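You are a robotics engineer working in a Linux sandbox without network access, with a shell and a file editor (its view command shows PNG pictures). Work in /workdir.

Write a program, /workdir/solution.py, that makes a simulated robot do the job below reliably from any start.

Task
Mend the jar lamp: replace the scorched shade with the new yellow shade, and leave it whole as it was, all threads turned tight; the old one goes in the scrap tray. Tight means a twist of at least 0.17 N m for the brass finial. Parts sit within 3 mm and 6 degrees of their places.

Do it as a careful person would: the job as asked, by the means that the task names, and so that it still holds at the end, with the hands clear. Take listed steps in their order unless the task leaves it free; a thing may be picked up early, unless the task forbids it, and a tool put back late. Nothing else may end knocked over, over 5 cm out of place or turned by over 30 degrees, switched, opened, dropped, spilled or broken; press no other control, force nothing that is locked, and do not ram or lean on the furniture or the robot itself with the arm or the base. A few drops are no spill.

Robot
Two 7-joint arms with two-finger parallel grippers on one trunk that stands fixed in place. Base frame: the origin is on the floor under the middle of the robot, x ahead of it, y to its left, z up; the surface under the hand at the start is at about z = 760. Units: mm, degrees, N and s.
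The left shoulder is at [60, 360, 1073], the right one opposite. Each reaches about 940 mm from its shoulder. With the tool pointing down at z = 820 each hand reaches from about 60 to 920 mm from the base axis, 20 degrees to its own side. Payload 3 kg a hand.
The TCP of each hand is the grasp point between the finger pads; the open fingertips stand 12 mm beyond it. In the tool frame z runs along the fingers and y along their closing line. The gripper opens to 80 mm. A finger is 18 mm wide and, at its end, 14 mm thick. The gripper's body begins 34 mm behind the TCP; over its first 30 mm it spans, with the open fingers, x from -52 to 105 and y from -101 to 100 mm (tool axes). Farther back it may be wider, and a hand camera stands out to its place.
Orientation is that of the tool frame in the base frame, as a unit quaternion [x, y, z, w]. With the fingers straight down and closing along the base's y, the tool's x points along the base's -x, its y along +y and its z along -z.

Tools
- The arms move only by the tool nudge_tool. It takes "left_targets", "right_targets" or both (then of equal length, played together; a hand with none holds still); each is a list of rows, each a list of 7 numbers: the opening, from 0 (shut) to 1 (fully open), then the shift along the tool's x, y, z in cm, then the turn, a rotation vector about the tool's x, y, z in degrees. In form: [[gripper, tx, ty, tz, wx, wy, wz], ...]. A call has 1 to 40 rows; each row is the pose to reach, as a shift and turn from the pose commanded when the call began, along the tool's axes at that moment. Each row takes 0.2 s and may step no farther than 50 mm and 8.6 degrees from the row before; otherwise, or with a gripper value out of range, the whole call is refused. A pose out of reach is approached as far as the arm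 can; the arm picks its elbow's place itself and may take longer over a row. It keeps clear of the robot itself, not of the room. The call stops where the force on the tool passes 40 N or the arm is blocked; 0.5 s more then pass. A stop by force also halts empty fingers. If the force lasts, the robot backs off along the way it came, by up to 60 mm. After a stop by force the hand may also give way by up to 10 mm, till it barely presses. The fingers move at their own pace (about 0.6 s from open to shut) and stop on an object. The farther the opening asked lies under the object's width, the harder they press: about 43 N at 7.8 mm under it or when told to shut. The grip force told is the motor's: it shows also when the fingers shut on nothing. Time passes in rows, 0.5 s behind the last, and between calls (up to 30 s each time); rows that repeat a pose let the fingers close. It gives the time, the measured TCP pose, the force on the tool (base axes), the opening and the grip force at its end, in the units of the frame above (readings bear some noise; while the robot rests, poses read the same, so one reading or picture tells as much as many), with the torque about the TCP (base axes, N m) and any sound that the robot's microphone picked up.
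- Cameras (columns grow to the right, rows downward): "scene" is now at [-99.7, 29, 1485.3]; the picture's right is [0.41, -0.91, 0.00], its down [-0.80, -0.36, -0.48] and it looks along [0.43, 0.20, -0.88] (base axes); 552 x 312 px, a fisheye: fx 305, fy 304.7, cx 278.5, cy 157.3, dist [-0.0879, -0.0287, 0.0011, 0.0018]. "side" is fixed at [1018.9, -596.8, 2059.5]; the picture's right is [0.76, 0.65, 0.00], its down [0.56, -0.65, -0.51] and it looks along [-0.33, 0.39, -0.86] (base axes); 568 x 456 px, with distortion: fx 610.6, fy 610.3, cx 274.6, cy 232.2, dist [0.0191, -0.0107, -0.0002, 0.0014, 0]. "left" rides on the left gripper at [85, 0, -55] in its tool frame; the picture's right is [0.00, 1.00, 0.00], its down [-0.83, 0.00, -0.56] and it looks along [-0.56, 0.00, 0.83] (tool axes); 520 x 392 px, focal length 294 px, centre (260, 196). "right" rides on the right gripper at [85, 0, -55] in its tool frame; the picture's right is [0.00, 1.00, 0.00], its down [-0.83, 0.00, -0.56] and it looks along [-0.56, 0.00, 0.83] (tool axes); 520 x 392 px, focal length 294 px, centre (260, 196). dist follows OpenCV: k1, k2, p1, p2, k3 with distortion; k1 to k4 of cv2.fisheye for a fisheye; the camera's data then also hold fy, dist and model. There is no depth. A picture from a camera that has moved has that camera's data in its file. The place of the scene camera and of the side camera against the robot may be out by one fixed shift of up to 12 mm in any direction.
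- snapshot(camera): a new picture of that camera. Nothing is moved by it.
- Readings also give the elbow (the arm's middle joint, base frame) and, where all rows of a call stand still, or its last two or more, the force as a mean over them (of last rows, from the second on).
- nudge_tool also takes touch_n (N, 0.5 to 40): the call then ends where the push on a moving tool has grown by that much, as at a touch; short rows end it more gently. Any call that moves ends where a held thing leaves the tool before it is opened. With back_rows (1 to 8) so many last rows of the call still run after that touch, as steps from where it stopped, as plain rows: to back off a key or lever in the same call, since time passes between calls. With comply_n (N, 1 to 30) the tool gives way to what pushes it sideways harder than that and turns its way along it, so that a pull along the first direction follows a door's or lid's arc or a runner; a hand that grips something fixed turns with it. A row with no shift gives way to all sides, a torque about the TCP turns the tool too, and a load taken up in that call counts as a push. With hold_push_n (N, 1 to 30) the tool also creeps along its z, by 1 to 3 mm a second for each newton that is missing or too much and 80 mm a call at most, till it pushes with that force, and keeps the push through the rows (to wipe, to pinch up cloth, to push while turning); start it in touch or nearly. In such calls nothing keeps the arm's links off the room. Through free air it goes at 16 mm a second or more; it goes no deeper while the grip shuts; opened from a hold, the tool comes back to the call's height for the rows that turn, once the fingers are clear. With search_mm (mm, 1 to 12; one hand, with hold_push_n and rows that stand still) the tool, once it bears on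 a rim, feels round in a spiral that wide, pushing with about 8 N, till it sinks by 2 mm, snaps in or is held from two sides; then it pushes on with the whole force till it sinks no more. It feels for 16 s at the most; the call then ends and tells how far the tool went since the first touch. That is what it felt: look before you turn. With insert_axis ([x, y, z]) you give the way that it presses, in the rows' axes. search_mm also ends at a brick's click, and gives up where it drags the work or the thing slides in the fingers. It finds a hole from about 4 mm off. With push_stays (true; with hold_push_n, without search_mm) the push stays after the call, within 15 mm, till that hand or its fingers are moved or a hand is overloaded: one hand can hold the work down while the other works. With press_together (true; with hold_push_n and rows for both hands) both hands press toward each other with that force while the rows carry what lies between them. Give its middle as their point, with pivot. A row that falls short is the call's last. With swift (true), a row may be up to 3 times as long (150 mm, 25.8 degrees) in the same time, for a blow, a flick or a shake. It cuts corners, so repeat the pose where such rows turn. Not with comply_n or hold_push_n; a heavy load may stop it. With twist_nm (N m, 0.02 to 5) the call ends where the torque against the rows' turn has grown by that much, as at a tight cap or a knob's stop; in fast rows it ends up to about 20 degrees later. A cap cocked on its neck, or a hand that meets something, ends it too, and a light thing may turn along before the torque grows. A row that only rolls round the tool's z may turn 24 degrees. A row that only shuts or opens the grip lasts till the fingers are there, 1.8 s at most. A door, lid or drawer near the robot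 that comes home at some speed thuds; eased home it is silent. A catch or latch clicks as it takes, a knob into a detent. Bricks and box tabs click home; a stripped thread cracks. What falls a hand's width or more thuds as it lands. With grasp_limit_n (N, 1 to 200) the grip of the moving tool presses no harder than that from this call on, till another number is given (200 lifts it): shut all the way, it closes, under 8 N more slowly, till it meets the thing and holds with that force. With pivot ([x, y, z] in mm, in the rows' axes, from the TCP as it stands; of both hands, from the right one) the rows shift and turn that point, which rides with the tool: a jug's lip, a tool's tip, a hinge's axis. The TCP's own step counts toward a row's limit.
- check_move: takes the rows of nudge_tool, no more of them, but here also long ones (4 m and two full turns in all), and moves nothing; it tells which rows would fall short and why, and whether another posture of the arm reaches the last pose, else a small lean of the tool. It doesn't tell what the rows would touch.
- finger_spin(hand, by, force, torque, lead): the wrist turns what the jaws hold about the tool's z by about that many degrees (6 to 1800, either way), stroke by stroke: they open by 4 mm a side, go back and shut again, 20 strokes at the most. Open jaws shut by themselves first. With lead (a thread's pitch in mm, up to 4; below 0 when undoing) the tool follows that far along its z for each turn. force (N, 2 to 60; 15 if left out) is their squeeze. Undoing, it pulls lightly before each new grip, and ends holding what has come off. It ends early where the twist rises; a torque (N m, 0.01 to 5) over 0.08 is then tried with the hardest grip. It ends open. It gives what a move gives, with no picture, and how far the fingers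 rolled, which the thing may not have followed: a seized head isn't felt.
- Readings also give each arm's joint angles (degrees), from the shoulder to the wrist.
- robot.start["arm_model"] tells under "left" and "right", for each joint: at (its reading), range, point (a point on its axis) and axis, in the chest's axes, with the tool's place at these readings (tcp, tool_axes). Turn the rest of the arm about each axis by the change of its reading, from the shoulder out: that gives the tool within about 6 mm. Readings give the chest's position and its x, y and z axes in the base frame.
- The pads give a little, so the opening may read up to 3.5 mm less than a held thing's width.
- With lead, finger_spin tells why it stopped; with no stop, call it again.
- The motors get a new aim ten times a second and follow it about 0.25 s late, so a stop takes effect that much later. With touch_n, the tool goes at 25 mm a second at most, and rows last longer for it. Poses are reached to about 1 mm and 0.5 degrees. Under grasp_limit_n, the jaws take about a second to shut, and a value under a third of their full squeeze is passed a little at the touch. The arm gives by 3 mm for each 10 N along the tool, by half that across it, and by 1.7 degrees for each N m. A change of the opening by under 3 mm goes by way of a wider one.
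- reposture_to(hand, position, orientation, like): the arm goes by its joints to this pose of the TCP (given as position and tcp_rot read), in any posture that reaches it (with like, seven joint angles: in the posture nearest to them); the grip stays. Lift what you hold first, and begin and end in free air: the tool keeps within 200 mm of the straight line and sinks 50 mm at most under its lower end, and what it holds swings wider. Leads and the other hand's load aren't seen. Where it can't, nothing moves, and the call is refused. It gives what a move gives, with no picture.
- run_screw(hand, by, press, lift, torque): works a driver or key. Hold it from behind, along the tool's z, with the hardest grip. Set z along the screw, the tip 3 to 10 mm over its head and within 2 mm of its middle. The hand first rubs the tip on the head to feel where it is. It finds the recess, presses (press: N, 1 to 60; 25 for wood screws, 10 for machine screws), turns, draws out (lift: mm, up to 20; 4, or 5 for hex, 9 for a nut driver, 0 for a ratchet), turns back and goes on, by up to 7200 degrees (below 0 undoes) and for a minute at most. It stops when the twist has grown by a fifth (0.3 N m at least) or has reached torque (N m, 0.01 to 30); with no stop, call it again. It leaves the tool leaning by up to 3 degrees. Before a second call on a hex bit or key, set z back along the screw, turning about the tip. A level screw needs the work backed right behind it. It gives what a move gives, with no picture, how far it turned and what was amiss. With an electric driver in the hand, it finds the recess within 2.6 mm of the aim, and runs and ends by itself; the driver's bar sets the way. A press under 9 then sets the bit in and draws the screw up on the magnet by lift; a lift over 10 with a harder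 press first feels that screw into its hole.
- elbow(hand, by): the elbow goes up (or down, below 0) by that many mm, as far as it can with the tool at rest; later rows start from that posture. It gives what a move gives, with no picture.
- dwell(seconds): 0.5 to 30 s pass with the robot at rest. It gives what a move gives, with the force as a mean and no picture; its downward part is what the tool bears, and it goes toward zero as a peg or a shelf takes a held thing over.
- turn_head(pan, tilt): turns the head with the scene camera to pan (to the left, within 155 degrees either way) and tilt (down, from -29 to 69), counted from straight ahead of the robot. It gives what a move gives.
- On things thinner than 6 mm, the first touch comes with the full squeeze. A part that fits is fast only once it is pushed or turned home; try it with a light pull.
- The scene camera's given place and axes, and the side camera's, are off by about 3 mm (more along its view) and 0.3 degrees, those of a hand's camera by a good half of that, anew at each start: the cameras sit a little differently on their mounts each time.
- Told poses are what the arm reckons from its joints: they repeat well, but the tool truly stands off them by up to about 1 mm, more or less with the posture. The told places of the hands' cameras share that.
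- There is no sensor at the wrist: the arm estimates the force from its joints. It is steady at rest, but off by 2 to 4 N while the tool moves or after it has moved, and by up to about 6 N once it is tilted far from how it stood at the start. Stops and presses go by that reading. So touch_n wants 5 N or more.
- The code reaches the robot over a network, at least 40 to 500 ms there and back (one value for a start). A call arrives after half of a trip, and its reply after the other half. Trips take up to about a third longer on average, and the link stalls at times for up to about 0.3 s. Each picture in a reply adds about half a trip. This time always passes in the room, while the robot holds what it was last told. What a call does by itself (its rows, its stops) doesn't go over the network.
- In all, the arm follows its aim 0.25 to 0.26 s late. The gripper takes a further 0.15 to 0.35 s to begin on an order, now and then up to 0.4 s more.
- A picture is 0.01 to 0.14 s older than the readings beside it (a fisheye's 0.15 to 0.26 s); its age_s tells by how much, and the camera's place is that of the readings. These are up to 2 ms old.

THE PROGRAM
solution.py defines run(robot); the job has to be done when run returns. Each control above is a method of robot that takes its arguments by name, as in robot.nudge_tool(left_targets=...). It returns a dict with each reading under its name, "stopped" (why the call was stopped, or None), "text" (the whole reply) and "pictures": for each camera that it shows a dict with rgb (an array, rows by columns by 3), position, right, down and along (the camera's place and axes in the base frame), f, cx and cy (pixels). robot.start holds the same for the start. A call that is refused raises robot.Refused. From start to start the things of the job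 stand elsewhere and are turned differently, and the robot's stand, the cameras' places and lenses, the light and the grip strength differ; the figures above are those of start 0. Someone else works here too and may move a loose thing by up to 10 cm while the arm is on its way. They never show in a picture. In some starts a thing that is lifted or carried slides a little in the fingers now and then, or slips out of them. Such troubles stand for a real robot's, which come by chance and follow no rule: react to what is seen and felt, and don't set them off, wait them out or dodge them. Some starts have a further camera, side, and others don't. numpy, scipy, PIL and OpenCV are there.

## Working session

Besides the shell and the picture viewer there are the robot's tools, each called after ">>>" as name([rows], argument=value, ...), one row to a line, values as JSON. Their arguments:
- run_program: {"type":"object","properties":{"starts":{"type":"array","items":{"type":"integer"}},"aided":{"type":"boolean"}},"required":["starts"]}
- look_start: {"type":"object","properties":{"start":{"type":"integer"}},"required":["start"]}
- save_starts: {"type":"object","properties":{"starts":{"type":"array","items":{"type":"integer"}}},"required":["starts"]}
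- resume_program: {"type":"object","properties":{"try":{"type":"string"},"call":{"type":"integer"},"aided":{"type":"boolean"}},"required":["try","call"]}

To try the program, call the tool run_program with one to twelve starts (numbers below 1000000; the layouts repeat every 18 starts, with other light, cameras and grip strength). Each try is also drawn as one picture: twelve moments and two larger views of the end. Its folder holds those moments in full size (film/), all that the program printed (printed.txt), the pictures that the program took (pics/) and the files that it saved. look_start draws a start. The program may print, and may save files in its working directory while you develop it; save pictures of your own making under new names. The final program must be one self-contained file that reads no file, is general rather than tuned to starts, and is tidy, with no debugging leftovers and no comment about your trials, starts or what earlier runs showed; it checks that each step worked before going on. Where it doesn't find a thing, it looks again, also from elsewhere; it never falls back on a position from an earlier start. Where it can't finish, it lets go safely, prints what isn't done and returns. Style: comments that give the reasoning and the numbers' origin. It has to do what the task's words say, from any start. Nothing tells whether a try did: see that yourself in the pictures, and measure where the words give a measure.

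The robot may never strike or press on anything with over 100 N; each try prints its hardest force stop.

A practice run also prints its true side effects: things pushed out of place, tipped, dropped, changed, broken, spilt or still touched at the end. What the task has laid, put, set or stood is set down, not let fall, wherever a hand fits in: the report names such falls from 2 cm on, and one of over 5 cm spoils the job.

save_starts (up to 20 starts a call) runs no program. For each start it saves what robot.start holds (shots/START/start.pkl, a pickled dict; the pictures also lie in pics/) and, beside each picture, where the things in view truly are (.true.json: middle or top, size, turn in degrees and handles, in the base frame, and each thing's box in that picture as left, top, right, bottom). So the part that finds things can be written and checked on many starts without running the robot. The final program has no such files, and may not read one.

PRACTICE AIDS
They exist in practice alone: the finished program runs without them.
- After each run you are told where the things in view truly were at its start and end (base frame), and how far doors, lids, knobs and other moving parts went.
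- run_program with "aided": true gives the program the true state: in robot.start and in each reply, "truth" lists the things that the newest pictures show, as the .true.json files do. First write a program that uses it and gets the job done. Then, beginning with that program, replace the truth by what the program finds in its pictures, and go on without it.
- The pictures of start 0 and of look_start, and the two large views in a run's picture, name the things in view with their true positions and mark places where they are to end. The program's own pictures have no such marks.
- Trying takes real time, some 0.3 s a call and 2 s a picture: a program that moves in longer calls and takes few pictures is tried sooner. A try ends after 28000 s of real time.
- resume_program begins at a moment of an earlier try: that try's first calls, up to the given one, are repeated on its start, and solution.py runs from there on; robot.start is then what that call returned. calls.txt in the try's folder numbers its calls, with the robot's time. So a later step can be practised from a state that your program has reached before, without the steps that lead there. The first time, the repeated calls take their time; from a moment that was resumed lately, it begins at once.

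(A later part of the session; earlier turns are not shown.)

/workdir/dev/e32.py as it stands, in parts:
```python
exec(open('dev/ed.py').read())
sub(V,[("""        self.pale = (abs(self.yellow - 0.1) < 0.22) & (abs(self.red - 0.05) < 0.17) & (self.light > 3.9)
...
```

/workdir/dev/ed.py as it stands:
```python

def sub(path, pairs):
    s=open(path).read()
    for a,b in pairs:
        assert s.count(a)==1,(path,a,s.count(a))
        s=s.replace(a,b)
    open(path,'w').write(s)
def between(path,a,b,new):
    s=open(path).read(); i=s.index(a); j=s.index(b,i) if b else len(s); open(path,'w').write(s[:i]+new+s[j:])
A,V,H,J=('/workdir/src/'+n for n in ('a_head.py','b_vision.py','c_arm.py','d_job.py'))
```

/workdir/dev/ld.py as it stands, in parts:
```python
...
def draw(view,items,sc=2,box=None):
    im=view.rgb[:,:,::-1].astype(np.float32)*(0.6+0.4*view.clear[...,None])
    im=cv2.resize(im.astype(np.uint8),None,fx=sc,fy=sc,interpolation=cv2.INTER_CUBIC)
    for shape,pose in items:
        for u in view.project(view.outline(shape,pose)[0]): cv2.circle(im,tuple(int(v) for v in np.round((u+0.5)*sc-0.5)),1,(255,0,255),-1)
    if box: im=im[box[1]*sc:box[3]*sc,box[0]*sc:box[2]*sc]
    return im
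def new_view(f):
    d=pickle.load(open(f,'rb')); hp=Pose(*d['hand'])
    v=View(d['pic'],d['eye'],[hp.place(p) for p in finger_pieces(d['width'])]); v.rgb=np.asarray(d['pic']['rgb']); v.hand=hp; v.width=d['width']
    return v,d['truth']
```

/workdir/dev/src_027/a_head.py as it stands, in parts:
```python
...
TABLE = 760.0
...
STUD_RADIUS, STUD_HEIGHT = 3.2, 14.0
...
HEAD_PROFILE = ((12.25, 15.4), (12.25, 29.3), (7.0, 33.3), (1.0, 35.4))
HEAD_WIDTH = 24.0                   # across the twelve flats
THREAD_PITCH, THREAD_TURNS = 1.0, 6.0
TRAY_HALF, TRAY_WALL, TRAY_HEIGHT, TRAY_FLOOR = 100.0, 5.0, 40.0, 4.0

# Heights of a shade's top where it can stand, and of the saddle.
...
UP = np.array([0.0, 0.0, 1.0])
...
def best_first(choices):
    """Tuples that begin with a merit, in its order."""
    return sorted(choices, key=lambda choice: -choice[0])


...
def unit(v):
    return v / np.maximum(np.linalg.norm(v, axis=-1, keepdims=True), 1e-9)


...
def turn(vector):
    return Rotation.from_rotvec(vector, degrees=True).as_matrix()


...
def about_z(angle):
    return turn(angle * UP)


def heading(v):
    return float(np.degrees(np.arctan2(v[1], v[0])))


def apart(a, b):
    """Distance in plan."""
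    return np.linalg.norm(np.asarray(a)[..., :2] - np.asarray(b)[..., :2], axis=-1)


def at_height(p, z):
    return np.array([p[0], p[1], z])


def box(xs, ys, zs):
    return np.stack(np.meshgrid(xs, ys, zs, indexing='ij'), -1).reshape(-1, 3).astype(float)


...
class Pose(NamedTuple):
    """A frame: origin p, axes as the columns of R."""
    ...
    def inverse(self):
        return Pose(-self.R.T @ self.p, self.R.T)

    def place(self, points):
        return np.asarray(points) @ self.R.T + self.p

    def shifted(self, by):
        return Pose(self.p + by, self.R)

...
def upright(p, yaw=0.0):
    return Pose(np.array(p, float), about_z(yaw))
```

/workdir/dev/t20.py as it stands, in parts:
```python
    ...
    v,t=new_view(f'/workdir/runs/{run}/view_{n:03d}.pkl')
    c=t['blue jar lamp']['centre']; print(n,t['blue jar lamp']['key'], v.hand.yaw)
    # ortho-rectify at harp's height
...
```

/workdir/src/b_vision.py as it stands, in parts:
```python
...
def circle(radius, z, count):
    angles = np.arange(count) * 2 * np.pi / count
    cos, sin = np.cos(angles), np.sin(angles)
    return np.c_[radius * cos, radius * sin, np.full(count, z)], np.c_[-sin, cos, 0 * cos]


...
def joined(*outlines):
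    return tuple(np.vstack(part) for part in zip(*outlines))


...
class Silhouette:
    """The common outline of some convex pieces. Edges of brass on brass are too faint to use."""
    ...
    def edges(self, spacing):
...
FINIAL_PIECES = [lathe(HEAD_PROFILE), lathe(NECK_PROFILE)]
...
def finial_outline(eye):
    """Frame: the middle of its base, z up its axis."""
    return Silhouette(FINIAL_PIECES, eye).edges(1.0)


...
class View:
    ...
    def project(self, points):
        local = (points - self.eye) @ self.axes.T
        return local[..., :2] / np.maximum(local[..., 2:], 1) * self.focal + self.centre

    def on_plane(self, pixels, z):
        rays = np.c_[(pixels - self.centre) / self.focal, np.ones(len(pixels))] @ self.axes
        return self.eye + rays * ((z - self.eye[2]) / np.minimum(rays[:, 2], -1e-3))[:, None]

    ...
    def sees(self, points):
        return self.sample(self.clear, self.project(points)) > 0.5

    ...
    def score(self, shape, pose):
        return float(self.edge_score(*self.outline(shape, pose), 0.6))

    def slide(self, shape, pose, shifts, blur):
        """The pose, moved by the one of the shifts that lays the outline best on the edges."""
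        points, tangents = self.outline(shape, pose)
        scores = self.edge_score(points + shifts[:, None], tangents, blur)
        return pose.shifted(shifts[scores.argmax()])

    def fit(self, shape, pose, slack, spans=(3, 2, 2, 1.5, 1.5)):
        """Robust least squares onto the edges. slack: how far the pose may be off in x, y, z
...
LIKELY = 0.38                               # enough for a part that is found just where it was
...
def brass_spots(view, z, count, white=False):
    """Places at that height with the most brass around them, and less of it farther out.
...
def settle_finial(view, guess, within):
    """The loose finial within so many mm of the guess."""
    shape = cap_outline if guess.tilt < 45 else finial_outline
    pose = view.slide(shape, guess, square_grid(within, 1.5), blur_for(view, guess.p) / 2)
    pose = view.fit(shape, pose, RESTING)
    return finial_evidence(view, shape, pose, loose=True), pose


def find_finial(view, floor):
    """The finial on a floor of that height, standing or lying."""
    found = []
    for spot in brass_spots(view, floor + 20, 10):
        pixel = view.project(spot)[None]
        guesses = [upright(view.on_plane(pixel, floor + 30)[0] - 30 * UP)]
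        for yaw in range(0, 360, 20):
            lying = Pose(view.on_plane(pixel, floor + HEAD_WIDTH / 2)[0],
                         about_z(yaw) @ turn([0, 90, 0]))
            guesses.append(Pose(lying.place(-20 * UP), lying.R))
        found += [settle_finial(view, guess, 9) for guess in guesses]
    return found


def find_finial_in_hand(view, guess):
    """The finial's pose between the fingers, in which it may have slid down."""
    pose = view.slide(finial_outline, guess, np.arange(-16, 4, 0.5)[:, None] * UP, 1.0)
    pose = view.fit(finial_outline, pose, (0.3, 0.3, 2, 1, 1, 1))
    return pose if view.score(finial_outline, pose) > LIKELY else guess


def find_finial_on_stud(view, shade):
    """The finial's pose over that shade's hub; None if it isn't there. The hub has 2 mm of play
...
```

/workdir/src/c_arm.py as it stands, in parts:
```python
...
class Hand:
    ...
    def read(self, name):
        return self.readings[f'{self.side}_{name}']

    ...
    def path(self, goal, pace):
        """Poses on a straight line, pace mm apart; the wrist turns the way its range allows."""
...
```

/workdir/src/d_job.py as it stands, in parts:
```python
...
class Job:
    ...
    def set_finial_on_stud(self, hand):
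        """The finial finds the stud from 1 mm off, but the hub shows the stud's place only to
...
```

View /workdir/v/m.png

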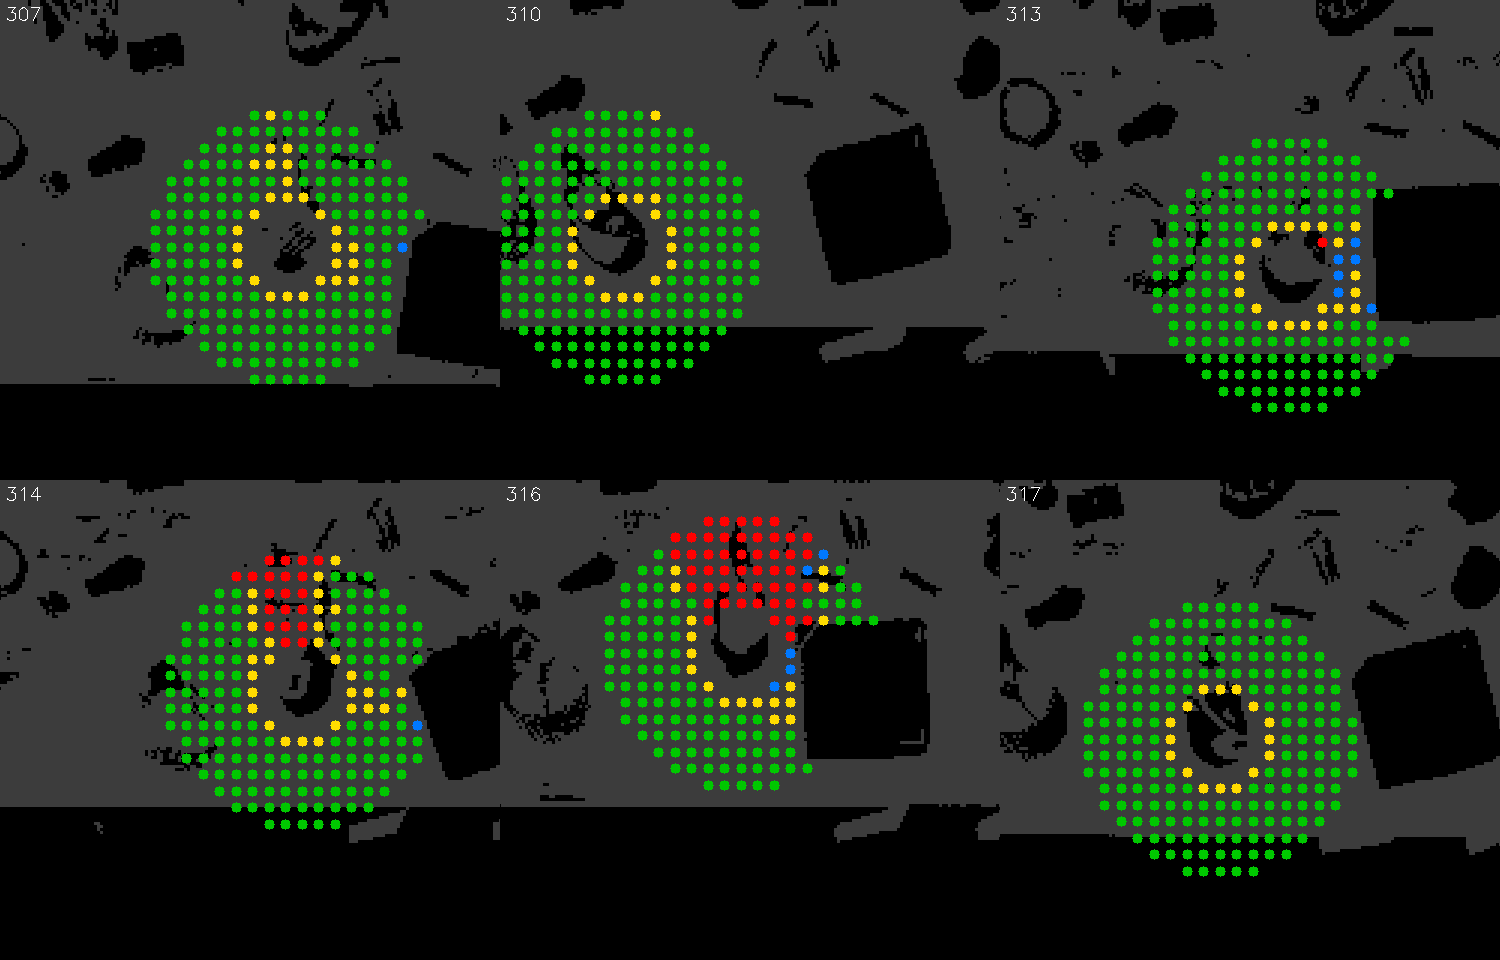

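```bash
cd /workdir && ls runs | sed 's/_start.*//' | uniq -c | tail -14 | tr '\n' ';' && cat > dev/e33.py <<'EOF'
exec(open('dev/ed.py').read())
sub(A,[("""HEAD_WIDTH = 24.0                   # across the twelve flats
""","""HEAD_WIDTH = 24.0                   # across the twelve flats
FINIAL_MIDDLE = 20.0                # its centre of mass, from those profiles
FALLEN_TILTS = (90.0, 143.0, 161.0)         # it also rests on a flat, or on a facet of its dome
""")])
sub(V,[('''    """Frame: the middle of its base, z up its axis."""
    return Silhouette(FINIAL_PIECES, eye).edges(1.0)
''','''    """Frame: the middle of its base, z up its axis. Its dark bore shows from below."""
    bore = circle(STUD_RADIUS, 0, 20 * (unit(eye)[2] < -0.5))
    return joined(Silhouette(FINIAL_PIECES, eye).edges(1.0), bore)
'''),
("""    angles = np.arange(count) * 2 * np.pi / count
""","""    angles = np.linspace(0, 2 * np.pi, count, endpoint=False)
""")])
between(V,'def find_finial(view, floor):','def find_finial_in_hand(','''def finial_at_rest(spot, attitude):
    """Its pose when it rests in that attitude with its middle over the spot."""
    lowest = (np.vstack(FINIAL_PIECES) @ attitude[2]).min()
    return Pose(spot - at_height(FINIAL_MIDDLE * attitude[:, 2], lowest), attitude)


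def find_finial(view, floor):
    """The finial on a floor of that height, standing or fallen."""
    found = []
    for spot in brass_spots(view, floor + FINIAL_MIDDLE, 10):
        pixel = view.project(spot)[None]
        guesses = [upright(view.on_plane(pixel, floor + 30)[0] - 30 * UP)]      # by its cap
        under = at_height(view.on_plane(pixel, floor + HEAD_WIDTH / 2)[0], floor)
        guesses += [finial_at_rest(under, about_z(yaw) @ turn([0, tilt, 0]))
                    for tilt in FALLEN_TILTS for yaw in range(0, 360, 20 if tilt == 90 else 40)]
        found += [settle_finial(view, guess, 9) for guess in guesses]
    return found


''')
EOF
python3 dev/e33.py && cat > dev/t35.py <<'EOF'
exec(open('/workdir/dev/ld.py').read())
ims=[]
for k in (37,38):
    v,t=new_view(f'/workdir/runs/028_start313/view_{k:03d}.pkl')
    t0=time.process_time(); F=best_first(find_finial(v,TABLE)); print(k,time.process_time()-t0,[f"{e:.2f} t{p.tilt:.0f} y{heading(p.R[:,2]):.0f}" for e,p in F[:8]])
    u=v.project(F[0][1].place(20*UP)).astype(int)
    ims.append(draw(v,[(finial_outline,F[0][1])],5,(u[0]-60,u[1]-50,u[0]+60,u[1]+50)))
cv2.imwrite('/workdir/v/m.png',np.hstack(ims))
EOF
python3 dev/t35.py
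```

```text
      8 015;      1 016;      2 017;      1 018;      6 019;     12 020;      1 021;      1 022;      9 023;     10 024;     10 025;     12 026;      8 027;     12 028;37 4.321924163 ['0.78 t143 y-49', '0.66 t0 y-111', '0.56 t143 y69', '0.55 t0 y142', '0.54 t90 y-86', '0.50 t161 y-21', '0.50 t90 y-93', '0.47 t161 y75']
38 1.3401484849999994 ['0.71 t143 y-46', '0.59 t143 y-66', '0.59 t90 y-120', '0.57 t143 y-38', '0.50 t90 y-102', '0.50 t143 y-5', '0.49 t0 y12', '0.44 t143 y37']
```

View /workdir/v/m.png

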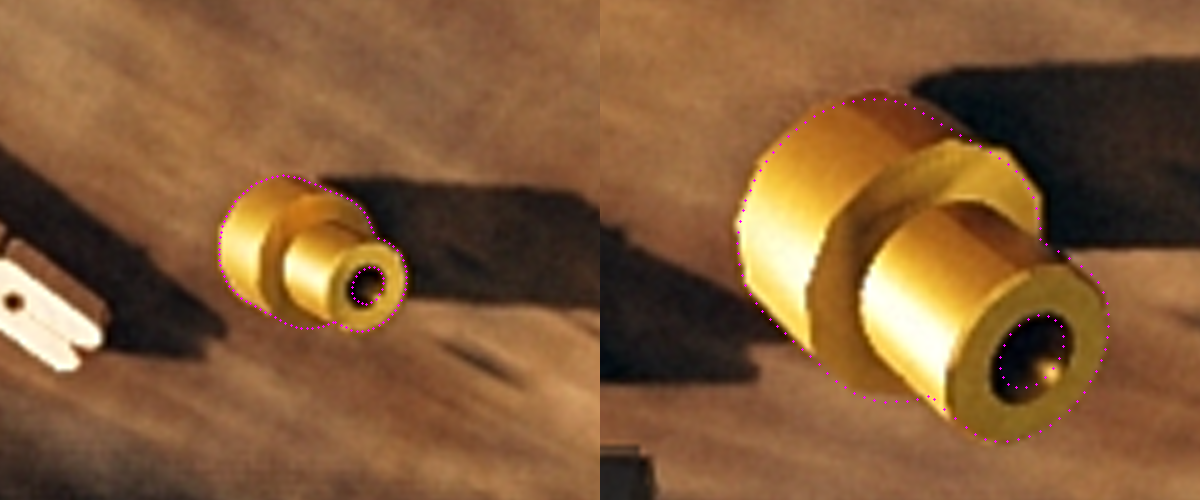

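```bash
cd /workdir && python3 - <<'EOF'
exec(open('dev/ed.py').read())
sub(V,[("bore = circle(STUD_RADIUS, 0,","bore = circle(BORE_RADIUS, 0,")])
sub(A,[("""HEAD_WIDTH = 24.0                   # across the twelve flats
""","""HEAD_WIDTH = 24.0                   # across the twelve flats
BORE_RADIUS = 3.9
""")])
EOF
cat > dev/t36.py <<'EOF'
exec(open('/workdir/dev/ld.py').read())
import re
from multiprocessing import Pool
def cases(first,what):
    for d in sorted(glob.glob('/workdir/runs/0*')):
        if int(os.path.basename(d)[:3])<first or not os.path.exists(d+'/log.txt'): continue
        L=open(d+'/log.txt').read()
        for n in re.findall(r'view (\d+)\n(?:.*TRUTH.*\n)*.*'+what,L): yield f'{d}/view_{int(n):03d}.pkl'
def one(f):
    v,t=new_view(f); T=t.get('brass finial')
    if not T or T['centre'][2]>800 or not v.sees(np.array([T['centre']],float))[0]: return None
    F=best_first(find_finial(v,TABLE))
    if not F: return f,T['tilt'],None
    c=np.array(T['centre'],float); near=[(e,p) for e,p in F if apart(p.place(17.7*UP),c)<30]
    g=lambda lo,hi: round(max([e for e,p in near if lo<=p.tilt<hi],default=0),2)
    return f[14:],T['tilt'],(round(F[0][0],2),round(F[0][1].tilt),round(apart(F[0][1].place(17.7*UP),c))),g(0,45),g(45,120),g(120,181)
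if __name__=='__main__':
    R=[r for r in Pool(2).map(one,list(cases(int(sys.argv[1]),r'find_finial \d'))) if r]
    pickle.dump(R,open('/workdir/dev/t36.pkl','wb'))
    print(len(R))
    for r in R:
        if r[2] is None or abs(r[2][1]-r[1])>25 or r[2][2]>8 or r[2][0]<0.55: print(r)
    st=[r for r in R if r[2] and r[1]<20 and r[3]>0.52]; ly=[r for r in R if r[2] and 70<r[1]<110 and r[4]>0.52]
    print('standing',len(st),'margin over dome',np.sort([r[3]-r[5] for r in st])[:8].round(2))
    print('lying',len(ly),'margin over dome',np.sort([r[4]-r[5] for r in ly])[:8].round(2))
EOF
time python3 dev/t36.py 19
```

```text
35
('025_start206/view_040.pkl', 91, (np.float64(0.49), 90, 1), np.float64(0.45), np.float64(0.49), np.float64(0.46))
('025_start206/view_041.pkl', 91, (np.float64(0.51), 161, 5), np.float64(0.5), np.float64(0.45), np.float64(0.51))
('025_start206/view_043.pkl', 91, (np.float64(0.46), 90, 4), np.float64(0.32), np.float64(0.46), np.float64(0.41))
('025_start206/view_047.pkl', 91, (np.float64(0.45), 0, 16), np.float64(0.45), np.float64(0.32), np.float64(0.35))
('025_start206/view_048.pkl', 91, (np.float64(0.46), 90, 0), np.float64(0.34), np.float64(0.46), np.float64(0.39))
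standing 21 margin over dome [0.1  0.1  0.1  0.11 0.13 0.13 0.14 0.14]
lying 9 margin over dome [0.03 0.08 0.09 0.12 0.13 0.14 0.19 0.22]
real	1m29.029s
user	2m29.719s
sys	0m0.575s
```

```bash
cd /workdir && cat > dev/t37.py <<'EOF'
exec(open('/workdir/dev/ld.py').read())
ims=[]
for k in (40,41,43,47,48,39):
    v,t=new_view(f'/workdir/runs/025_start206/view_{k:03d}.pkl'); c=np.array(t['brass finial']['centre'],float)
    u=np.clip(v.project(c).astype(int),(50,40),(470,352)); print(k,c,v.eye.round(),t['brass finial'].get('yaw'))
    ims.append(draw(v,[],5,(u[0]-50,u[1]-40,u[0]+50,u[1]+40)))
cv2.imwrite('/workdir/v/m.png',np.vstack([np.hstack(ims[:3]),np.hstack(ims[3:])]))
EOF
python3 dev/t37.py; cat runs/025_start206/printed.txt | tail -15
```

```text
40 [ 562. -219.  773.] [ 526.  -98. 1015.] -165.0
41 [ 562. -219.  773.] [ 365.  210. 1325.] -165.0
43 [ 562. -219.  773.] [ 447.  373. 1325.] -165.0
47 [ 562. -219.  773.] [ 874. -108. 1016.] -165.0
48 [ 562. -219.  773.] [ 639.   78. 1015.] -165.0
39 [ 559. -241.  960.] [ 522. -304. 1020.] -30.0
faults [('finial', 2, 3)]
Done: find the lamp, the yellow shade and the tray.
Done: take the finial off.
Done: put the scorched shade in the tray.
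Done: seat the yellow shade on the lamp.
Setback: the finial has left the fingers.
Setback: the finial is nowhere in sight.
Setback: the finial missed the stud.
Setback: the finial missed the stud.
Setback: the lamp is not as it was a moment ago.
Setback: the lamp is not as it was a moment ago.
Setback: the lamp is not as it was a moment ago.
Setback: the lamp is not as it was a moment ago.
Stopped, as the lamp is not as it was a moment ago. Not done: screw the finial on tight; check the lamp.
calls 654 views 100 t 979.9
```

View /workdir/v/m.png

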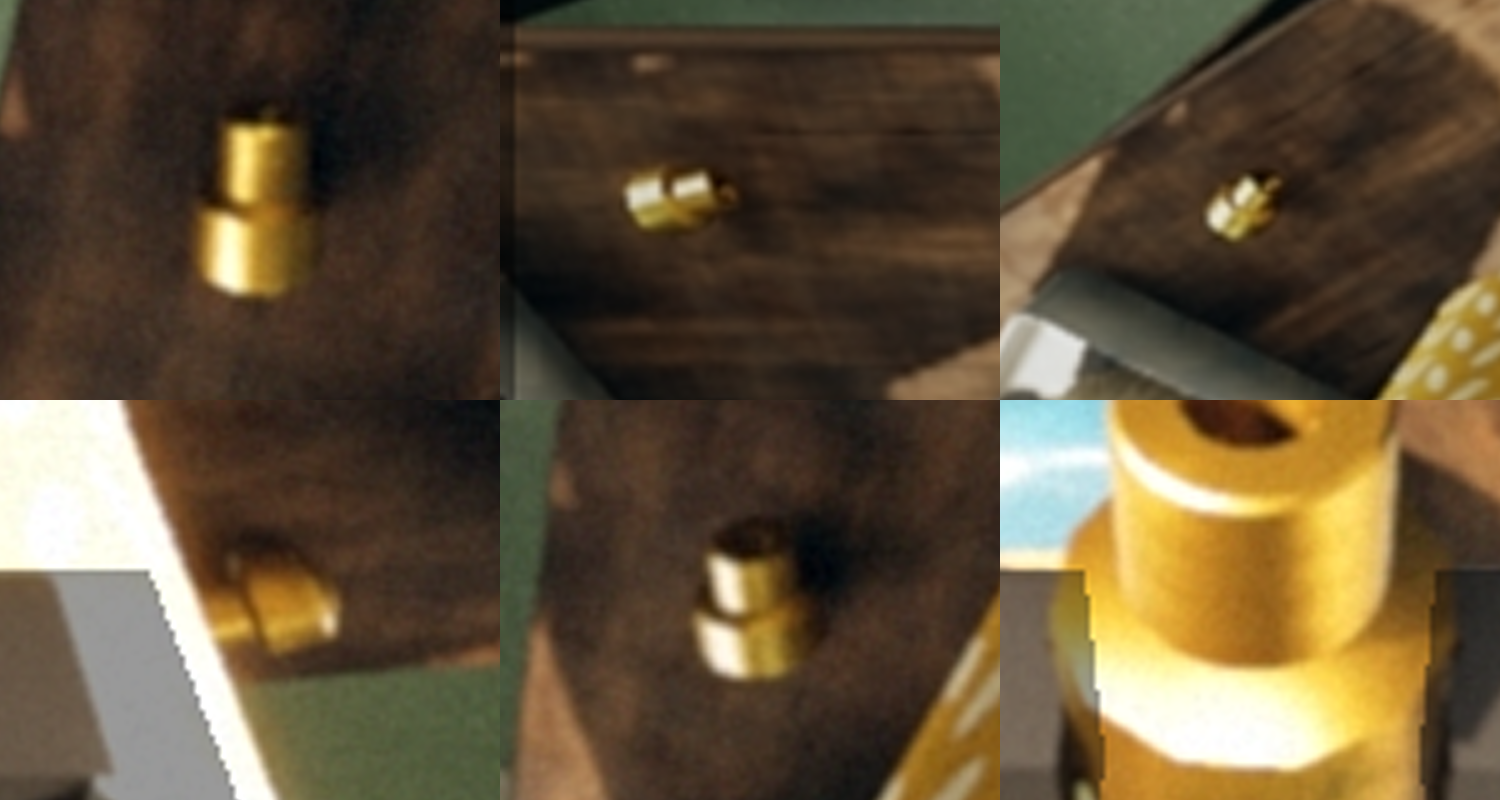

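```bash
cd /workdir && cat > dev/t38.py <<'EOF'
exec(open('/workdir/dev/ld.py').read())
import re
from multiprocessing import Pool
def cases():
    for d in sorted(glob.glob('/workdir/runs/0*')):
        r=int(os.path.basename(d)[:3])
        if r<23 or not os.path.exists(d+'/log.txt'): continue
        L=open(d+'/log.txt').read()
        if r in (24,25,28): yield f'{d}/view_000.pkl'; yield f'{d}/view_001.pkl'
        if r<28:
            for n in re.findall(r'view (\d+)\n(?:.*TRUTH.*\n)*.*find_finial \d',L): yield f'{d}/view_{int(n):03d}.pkl'
def one(f):
    v,t=new_view(f)
    F=best_first(find_finial(v,TABLE)); out=[]
    for e,p in F:
        if e<0.25: break
        u=v.project(p.place(20*UP))
        if all(np.linalg.norm(u-o[2])>15 for o in out):
            T=t.get('brass finial'); true=bool(T) and np.linalg.norm(v.project(np.array(T['centre'],float))-u)<15
            hub=any(np.linalg.norm(v.project(np.array(t[n]['centre'],float)+dz*UP)-u)<15 for n,dz in (('yellow shade',36),('scorched shade',36),('blue jar lamp',77)) if n in t)
            out.append((float(e),f,u,true,hub,tuple(p)))
    return out
if __name__=='__main__':
    R=sum(Pool(2).map(one,list(cases())),[]); pickle.dump(R,open('/workdir/dev/t38.pkl','wb'))
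    Fa=sorted([r for r in R if not r[3] and not r[4]],key=lambda r:-r[0])[:40]
    ims=[]
    for e,f,u,_,_,p in Fa:
        v,t=new_view(f); u=np.clip(u.astype(int),30,(490,362))
        im=draw(v,[],3,(u[0]-30,u[1]-30,u[0]+30,u[1]+30)); cv2.putText(im,f'{e:.2f} t{Pose(*p).tilt:.0f}',(3,15),0,0.5,(255,0,255),2); ims.append(im)
    while len(ims)%8: ims.append(0*ims[0])
    cv2.imwrite('/workdir/v/m.png',np.vstack([np.hstack(ims[i:i+8]) for i in range(0,len(ims),8)]))
    print(sorted(round(r[0],2) for r in R if r[3])[:15])
EOF
time python3 dev/t38.py
```

```text
[0.27, 0.27, 0.28, 0.29, 0.3, 0.31, 0.31, 0.32, 0.33, 0.33, 0.33, 0.34, 0.35, 0.36, 0.36]
real	3m40.743s
user	7m2.341s
sys	0m2.418s
```

View /workdir/v/m.png

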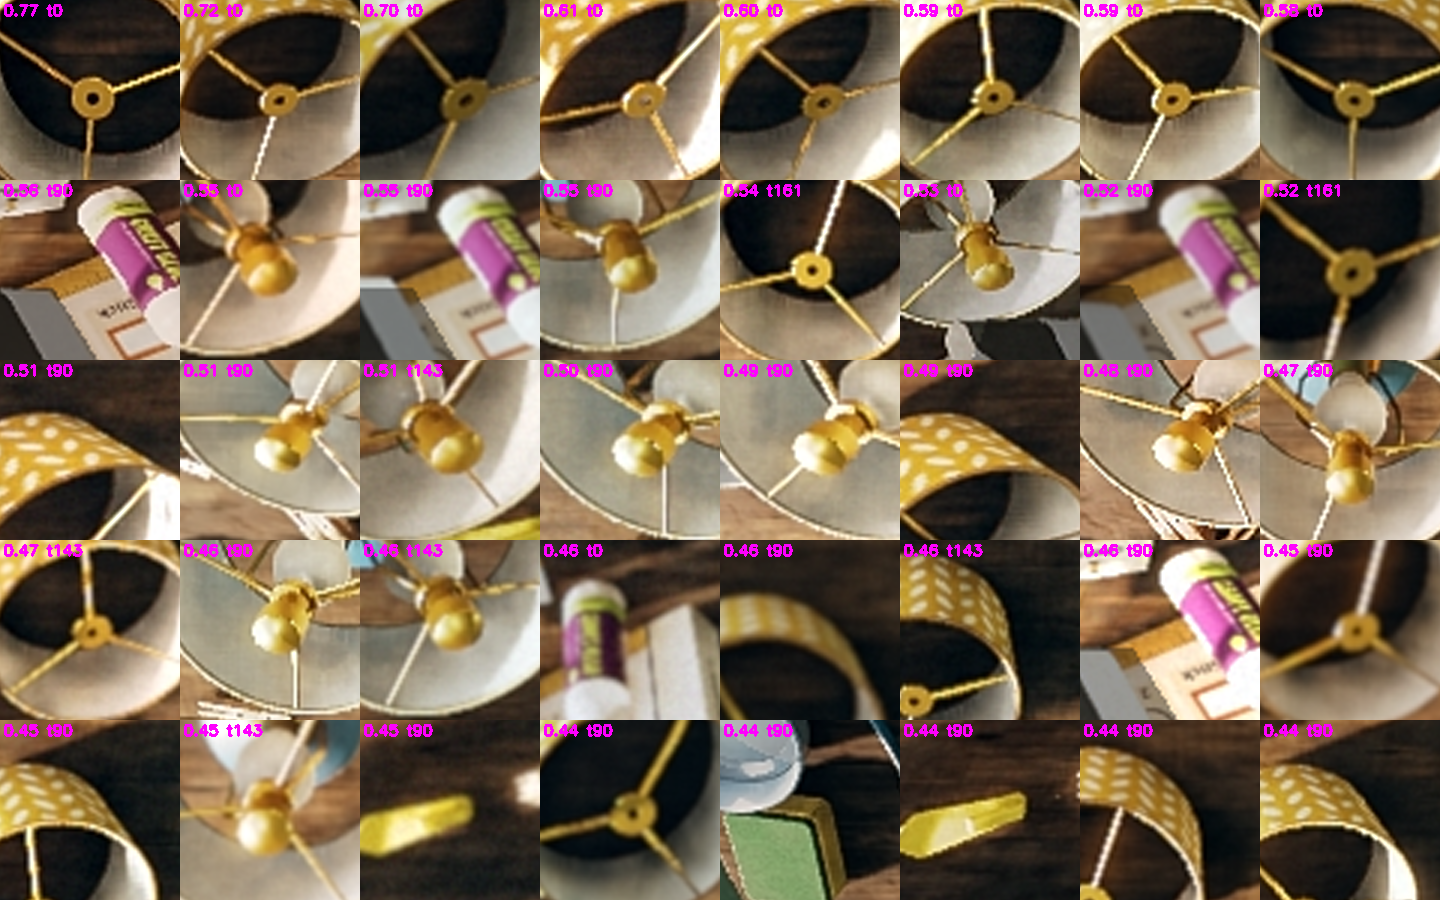

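```bash
cd /workdir && cat > dev/e34.py <<'EOF'
exec(open('dev/ed.py').read())
between(V,'def find_finial_in_hand(view, guess):','def find_finial_on_stud(','''def find_finial_in_hand(view, guess):
    """The finial's pose between the fingers. It may have slid down in them, or be the other way
    up; to be believed, that has to fit plainly better."""
    inverted = guess @ Pose(sum(z for _, z in HEAD_PROFILE[:2]) * UP, turn([180, 0, 0]))
    found = [(LIKELY, guess)]
    for pose, doubt in ((guess, 0.0), (inverted, 0.1)):
        pose = view.slide(finial_outline, pose, np.arange(-16, 4 + 60 * doubt, 0.5)[:, None] * UP, 1.0)
        pose = view.fit(finial_outline, pose, (0.3, 0.3, 2, 1, 1, 1))
        found.append((view.score(finial_outline, pose) - doubt, pose))
    _DBG[:] = found
    return best_first(found)[0][1]
_DBG = []


''')
EOF
python3 dev/e34.py; cat > dev/t39.py <<'EOF'
exec(open('/workdir/dev/ld.py').read())
import re
for d in sorted(glob.glob('/workdir/runs/0*')):
    r=int(os.path.basename(d)[:3])
    if r<24 or not os.path.exists(d+'/log.txt'): continue
    L=open(d+'/log.txt').read(); out=[]
    for n,p,y,t in re.findall(r'view (\d+)\n(?:.*TRUTH.*\n)*.*find_finial_in_hand .*\n.*held \((.*?)\) yaw (\S+) tilt (\S+)',L):
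        if float(t)>10: continue
        v,_=new_view(f'{d}/view_{int(n):03d}.pkl')
        P=find_finial_in_hand(v,v.hand@upright(-25*UP))
        out.append(f'{_DBG[1][0]:.2f}/{_DBG[2][0]+0.1:.2f}'+('!' if P.tilt>90 else ''))
    print(os.path.basename(d),*out,end=' | ')
EOF
python3 dev/t39.py
```

```text
024_start101 | 024_start102 | 024_start103 | 024_start105 | 024_start107 | 024_start108 | 024_start110 | 024_start114 | 024_start117 | 024_start119 | 025_start200 0.64/0.28 0.74/0.32 | 025_start201 0.42/0.40 0.75/0.38 | 025_start202 0.73/0.38 | 025_start203 0.67/0.35 | 025_start204 0.76/0.40 | 025_start205 0.82/0.34 | 025_start206 0.71/0.36 0.74/0.42 0.75/0.40 0.76/0.44 0.74/0.37 0.75/0.42 | 025_start207 0.74/0.37 0.80/0.37 | 025_start208 0.68/0.38 | 025_start209 0.78/0.43 | 026_start0 0.77/0.41 0.76/0.32 | 026_start1 0.78/0.34 | 026_start11 0.72/0.42 0.78/0.37 | 026_start13 0.72/0.36 0.74/0.29 | 026_start15 0.81/0.37 0.84/0.48 | 026_start16 0.73/0.43 | 026_start2 0.78/0.44 0.75/0.42 | 026_start3 0.76/0.38 | 026_start5 0.68/0.44 0.72/0.35 | 026_start6 0.81/0.43 | 026_start7 0.80/0.41 | 026_start9 0.69/0.44 0.79/0.46 0.77/0.36 | 027_start0 0.72/0.38 | 027_start1 0.79/0.36 | 027_start11 0.75/0.41 | 027_start2 0.75/0.42 | 027_start3 0.63/0.31 | 027_start5 0.69/0.42 | 027_start6 0.79/0.43 0.67/0.29 | 027_start7 0.81/0.40 | 028_start306 0.75/0.34 0.75/0.45 | 028_start307 0.68/0.31 0.84/0.42 | 028_start308 0.76/0.38 0.75/0.30 | 028_start309 0.72/0.42 0.72/0.33 | 028_start310 0.75/0.32 | 028_start311 0.64/0.39 0.72/0.32 | 028_start312 0.79/0.36 0.67/0.29 | 028_start313 0.81/0.38 0.49/0.31 | 028_start314 0.78/0.43 0.84/0.49 | 028_start315 0.69/0.37 0.73/0.32 | 028_start316 0.73/0.42 | 028_start317 0.75/0.41 0.80/0.39 | 
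```

```bash
cd /workdir && cat > dev/e35.py <<'EOF'
exec(open('dev/ed.py').read())
between(V,'def find_finial_in_hand(view, guess):','def find_finial_on_stud(','''def find_finial_in_hand(view, hand, guess):
    """The finial's pose between the fingers, along whose pads it may have slid. To be believed,
    a pose that is swung round between them has to fit plainly better."""
    head = guess.place(HEAD_GRIP * UP)
    found = [(LIKELY, guess)]
    for angle in range(0, 360, 15):
        pose = Pose(head, turn(angle * hand.R[:, 1])) @ guess.shifted(-head)
        shifts = box(range(-6, 7, 2) if angle else [0], [0], np.arange(-16, 4, 0.5)) @ hand.R.T
        pose = view.slide(finial_outline, pose, shifts, 1.0)
        pose = view.fit(finial_outline, pose, (0.3, 0.3, 2, 1, 1, 1))
        found.append((view.score(finial_outline, pose) - 0.1 * bool(angle), pose))
    _DBG[:] = found
    return best_first(found)[0][1]
_DBG = []
HEAD_GRIP = 25.0


''')
EOF
python3 dev/e35.py; cat > dev/t39.py <<'EOF'
exec(open('/workdir/dev/ld.py').read())
import re
ims=[]
for d in sorted(glob.glob('/workdir/runs/0*')):
    r=int(os.path.basename(d)[:3])
    if r<24 or not os.path.exists(d+'/log.txt'): continue
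    L=open(d+'/log.txt').read(); out=[]
    for n,p,y,t in re.findall(r'view (\d+)\n(?:.*TRUTH.*\n)*.*find_finial_in_hand .*\n.*held \((.*?)\) yaw (\S+) tilt (\S+)',L):
        v,_=new_view(f'{d}/view_{int(n):03d}.pkl'); p=np.array([float(x) for x in p.split(',')])
        if float(t)>10:
            a=unit(np.array([0,0,-5.5*0.8])-p); g=v.hand@Pose(p,turn([0,np.sign(a[0])*float(t),0]))
        else: g=v.hand@upright(-25*UP)
        P=find_finial_in_hand(v,v.hand,g); sw=max(e for e,_ in _DBG[2:])+0.1; H=v.hand.inverse()@P
        out.append(f'{_DBG[1][0]:.2f}/{sw:.2f}'+(f'L{t}' if float(t)>10 else '')+(f'!{H.tilt:.0f}' if abs(H.tilt-float(t))>5 else ''))
        if abs(H.tilt-float(t))>5 or _DBG[1][0]<0.6: ims.append(draw(v,[(finial_outline,P)],2,(180,220,340,392)))
    if out: print(os.path.basename(d),*out,end=' | ')
cv2.imwrite('/workdir/v/m.png',np.hstack(ims))
EOF
python3 dev/t39.py
```

```text
025_start200 0.63/0.62 0.74/0.63 | 025_start201 0.42/0.65!14 0.75/0.59 | 025_start202 0.73/0.62 | 025_start203 0.67/0.57 | 025_start204 0.76/0.66 | 025_start205 0.82/0.65 | 025_start206 0.71/0.59 0.56/0.54L89.8 0.72/0.62L91.0 0.77/0.77L66.7 0.74/0.71 0.75/0.61 0.76/0.73 0.75/0.58 0.75/0.72 | 025_start207 0.74/0.65 0.81/0.66 | 025_start208 0.68/0.63 | 025_start209 0.78/0.71 | 026_start0 0.77/0.62 0.76/0.66 | 026_start1 0.78/0.60 | 026_start11 0.72/0.60 0.78/0.65 | 026_start13 0.72/0.62 0.74/0.60 | 026_start15 0.81/0.64 0.84/0.75 | 026_start16 0.72/0.59 | 026_start2 0.79/0.65 0.75/0.61 | 026_start3 0.76/0.59 | 026_start5 0.68/0.57 0.72/0.61 | 026_start6 0.81/0.68 | 026_start7 0.80/0.71 | 026_start9 0.69/0.56 0.79/0.68 0.77/0.64 | 027_start0 0.72/0.61 | 027_start1 0.79/0.62 | 027_start11 0.75/0.63 | 027_start2 0.75/0.71 | 027_start3 0.63/0.52 | 027_start5 0.69/0.59 | 027_start6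 0.79/0.68 0.67/0.57 | 027_start7 0.81/0.72 | 028_start306 0.75/0.63 0.75/0.64 | 028_start307 0.68/0.56 0.84/0.66 | 028_start308 0.76/0.63 0.75/0.65 | 028_start309 0.72/0.61 0.72/0.57 | 028_start310 0.22/0.38L90.0 0.70/0.61L91.0 0.76/0.80L55.6 0.75/0.59 | 028_start311 0.64/0.60 0.83/0.82L55.9 0.73/0.60 | 028_start312 0.79/0.66 0.67/0.58 | 028_start313 0.82/0.64 0.50/0.67!60 | 028_start314 0.78/0.66 0.84/0.74 | 028_start315 0.70/0.61 0.74/0.61 | 028_start316 0.73/0.60 | 028_start317 0.74/0.63 0.80/0.65 | 
```

View /workdir/v/m.png

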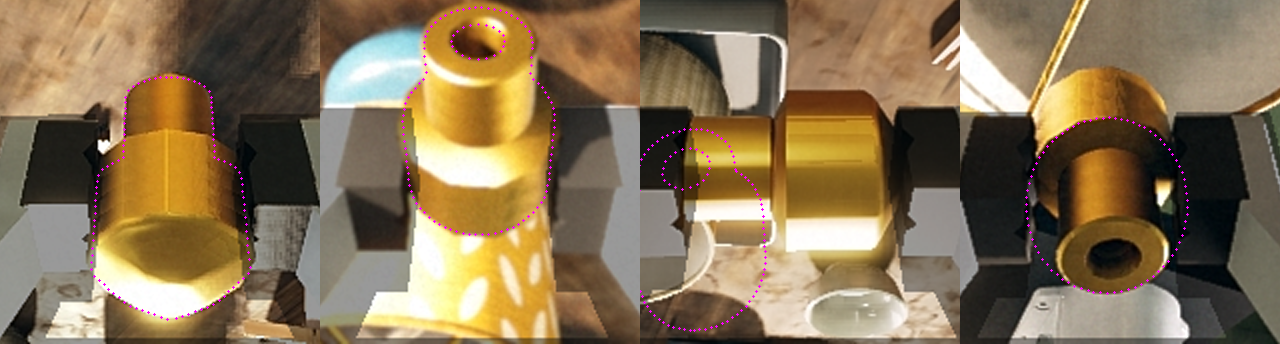

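```bash
cd /workdir && cat > dev/t40.py <<'EOF'
exec(open('/workdir/dev/ld.py').read())
v,_=new_view('/workdir/runs/028_start313/view_039.pkl'); hand=v.hand; guess=hand@upright(-25*UP); head=guess.place(25*UP)
R=[]
for angle in range(120,250,10):
    pose = Pose(head, turn(angle * hand.R[:, 1])) @ guess.shifted(-head)
    shifts = box(range(-12, 13, 1), [0], np.arange(-24, 8, 0.5)) @ hand.R.T
    p=v.slide(finial_outline,pose,shifts,1.0); p=v.fit(finial_outline,p,(0.3,0.3,2,1,1,1))
    R.append((v.score(finial_outline,p),p)); print(angle,round(R[-1][0],2),((p.p-pose.p)@hand.R).round(1),unit(p.inverse().place(v.eye)).round(2))
cv2.imwrite('/workdir/v/m.png',np.hstack([draw(v,[(finial_outline,p)],3,(180,220,340,392)) for e,p in best_first(R)[:3]]))
EOF
python3 dev/t40.py
```

```text
120 0.56 [ 3.8  0.3 -1.9] [-0.06  0.05 -1.  ]
130 0.46 [ 4.9  0.1 -3.7] [ 0.17  0.03 -0.98]
140 0.47 [ -1.   -0.  -10.9] [ 0.26  0.03 -0.97]
150 0.44 [-12.  -0.   1.] [ 0.53  0.03 -0.85]
160 0.46 [  1.    0.1 -11.9] [ 0.65  0.03 -0.76]
170 0.5 [  3.9   0.1 -14.9] [ 0.79  0.02 -0.61]
180 0.51 [  5.8   0.1 -17.5] [ 0.89  0.02 -0.45]
190 0.49 [  3.8   0.2 -17. ] [ 0.96  0.02 -0.28]
200 0.46 [  3.1   0.  -17.4] [ 0.99  0.02 -0.12]
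210 0.48 [ -1.    0.1 -13.7] [1.   0.02 0.07]
220 0.51 [  0.   -0.1 -14.8] [0.97 0.03 0.24]
230 0.51 [ -0.1   0.  -14.6] [0.92 0.03 0.39]
240 0.56 [ -2.    0.1 -12.5] [0.84 0.02 0.54]
```

View /workdir/v/m.png

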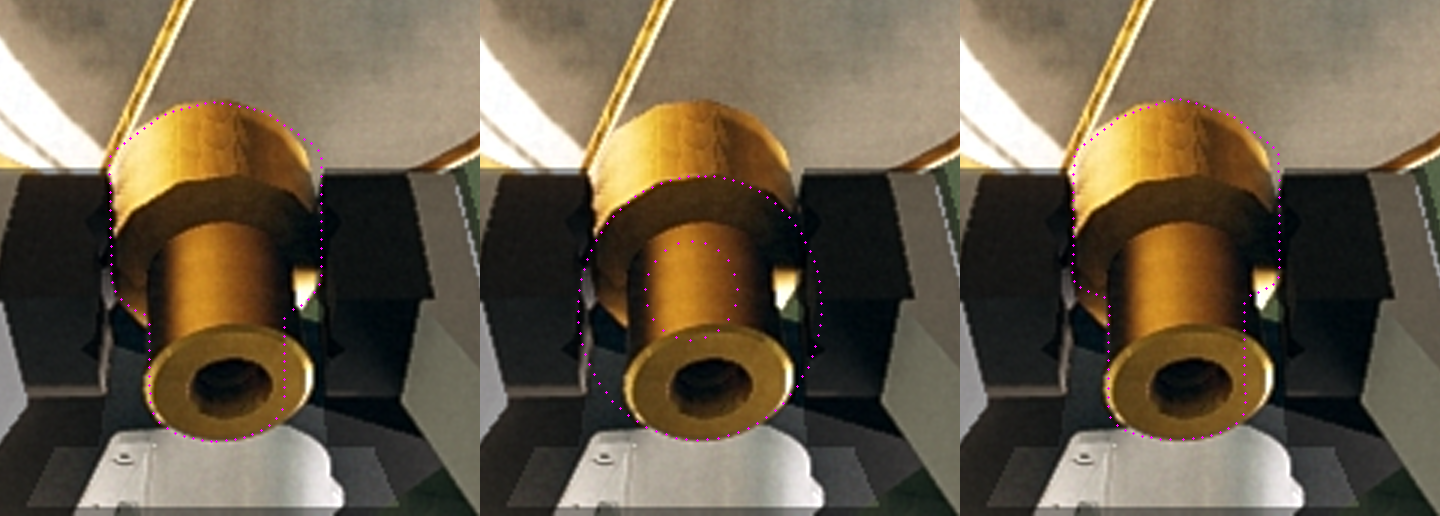

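```bash
cd /workdir && python3 - <<'EOF'
import glob,re,os
ok=[];miss=[]
for d in sorted(glob.glob('runs/02[5-8]*')):
    L=open(d+'/log.txt').read()
    for m in re.finditer(r'>> set_finial_on_stud(.*?)(>> screw_down|!! set_fin|>> grip_head)',L,re.S):
        s=m.group(1); h=re.search(r'held \(.*,(.*?)\)',s); sh=re.search(r'settle_shade \S+ \(.*,(.*?)\)',s)
        if not h or not sh: continue
        R=re.findall(r"touch_n.*-> \(.*?,.*?,(.*?)\).*\n(?:.*TRUTH.*\n)*.*snapshot.*\n(?:.*TRUTH.*\n)*.*find_finial_on_stud (None|\(.*,(.*?)\))",s)
        for k,(z,_,g) in enumerate(R):
            hub=float(sh.group(1))-8.6; a=round(float(z)+float(h.group(1))-hub,1); b=round(float(g)-hub,1) if g else None
            (ok if k==len(R)-1 and '!!' not in m.group(2) else miss).append((a,b))
print('ok',sorted(ok)); print('miss',sorted(miss,key=lambda q:q[0]))
EOF
```

```text
ok [(5.5, 6.2), (5.8, 6.5), (6.0, 6.3), (6.3, 6.8), (6.5, 6.4), (6.5, 6.8), (6.5, 6.9), (6.6, 6.8), (6.7, 6.4), (6.8, 6.7), (6.9, 6.6), (6.9, 7.0), (7.1, 6.3), (7.2, 7.4), (7.3, 6.6), (7.3, 7.0), (7.4, 7.6), (7.5, 7.7), (7.8, 5.9), (7.8, 7.2), (7.8, 8.7), (8.1, 7.6), (16.6, 4.9)]
miss [(7.6, None), (7.7, None), (7.8, None), (8.0, None), (8.2, None), (8.5, None), (9.9, 10.8), (10.7, 11.5), (12.3, 12.0), (12.6, 13.0), (13.5, 14.1), (13.6, 13.4), (13.6, 12.7), (13.7, 13.9), (13.8, 13.8), (13.8, 13.7), (13.9, 13.7), (14.2, 13.9), (14.2, 13.5), (14.3, 14.1), (14.3, 14.1), (14.5, 14.4), (16.0, None), (16.1, None), (16.3, None), (16.4, None), (16.4, None), (16.5, None)]
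```

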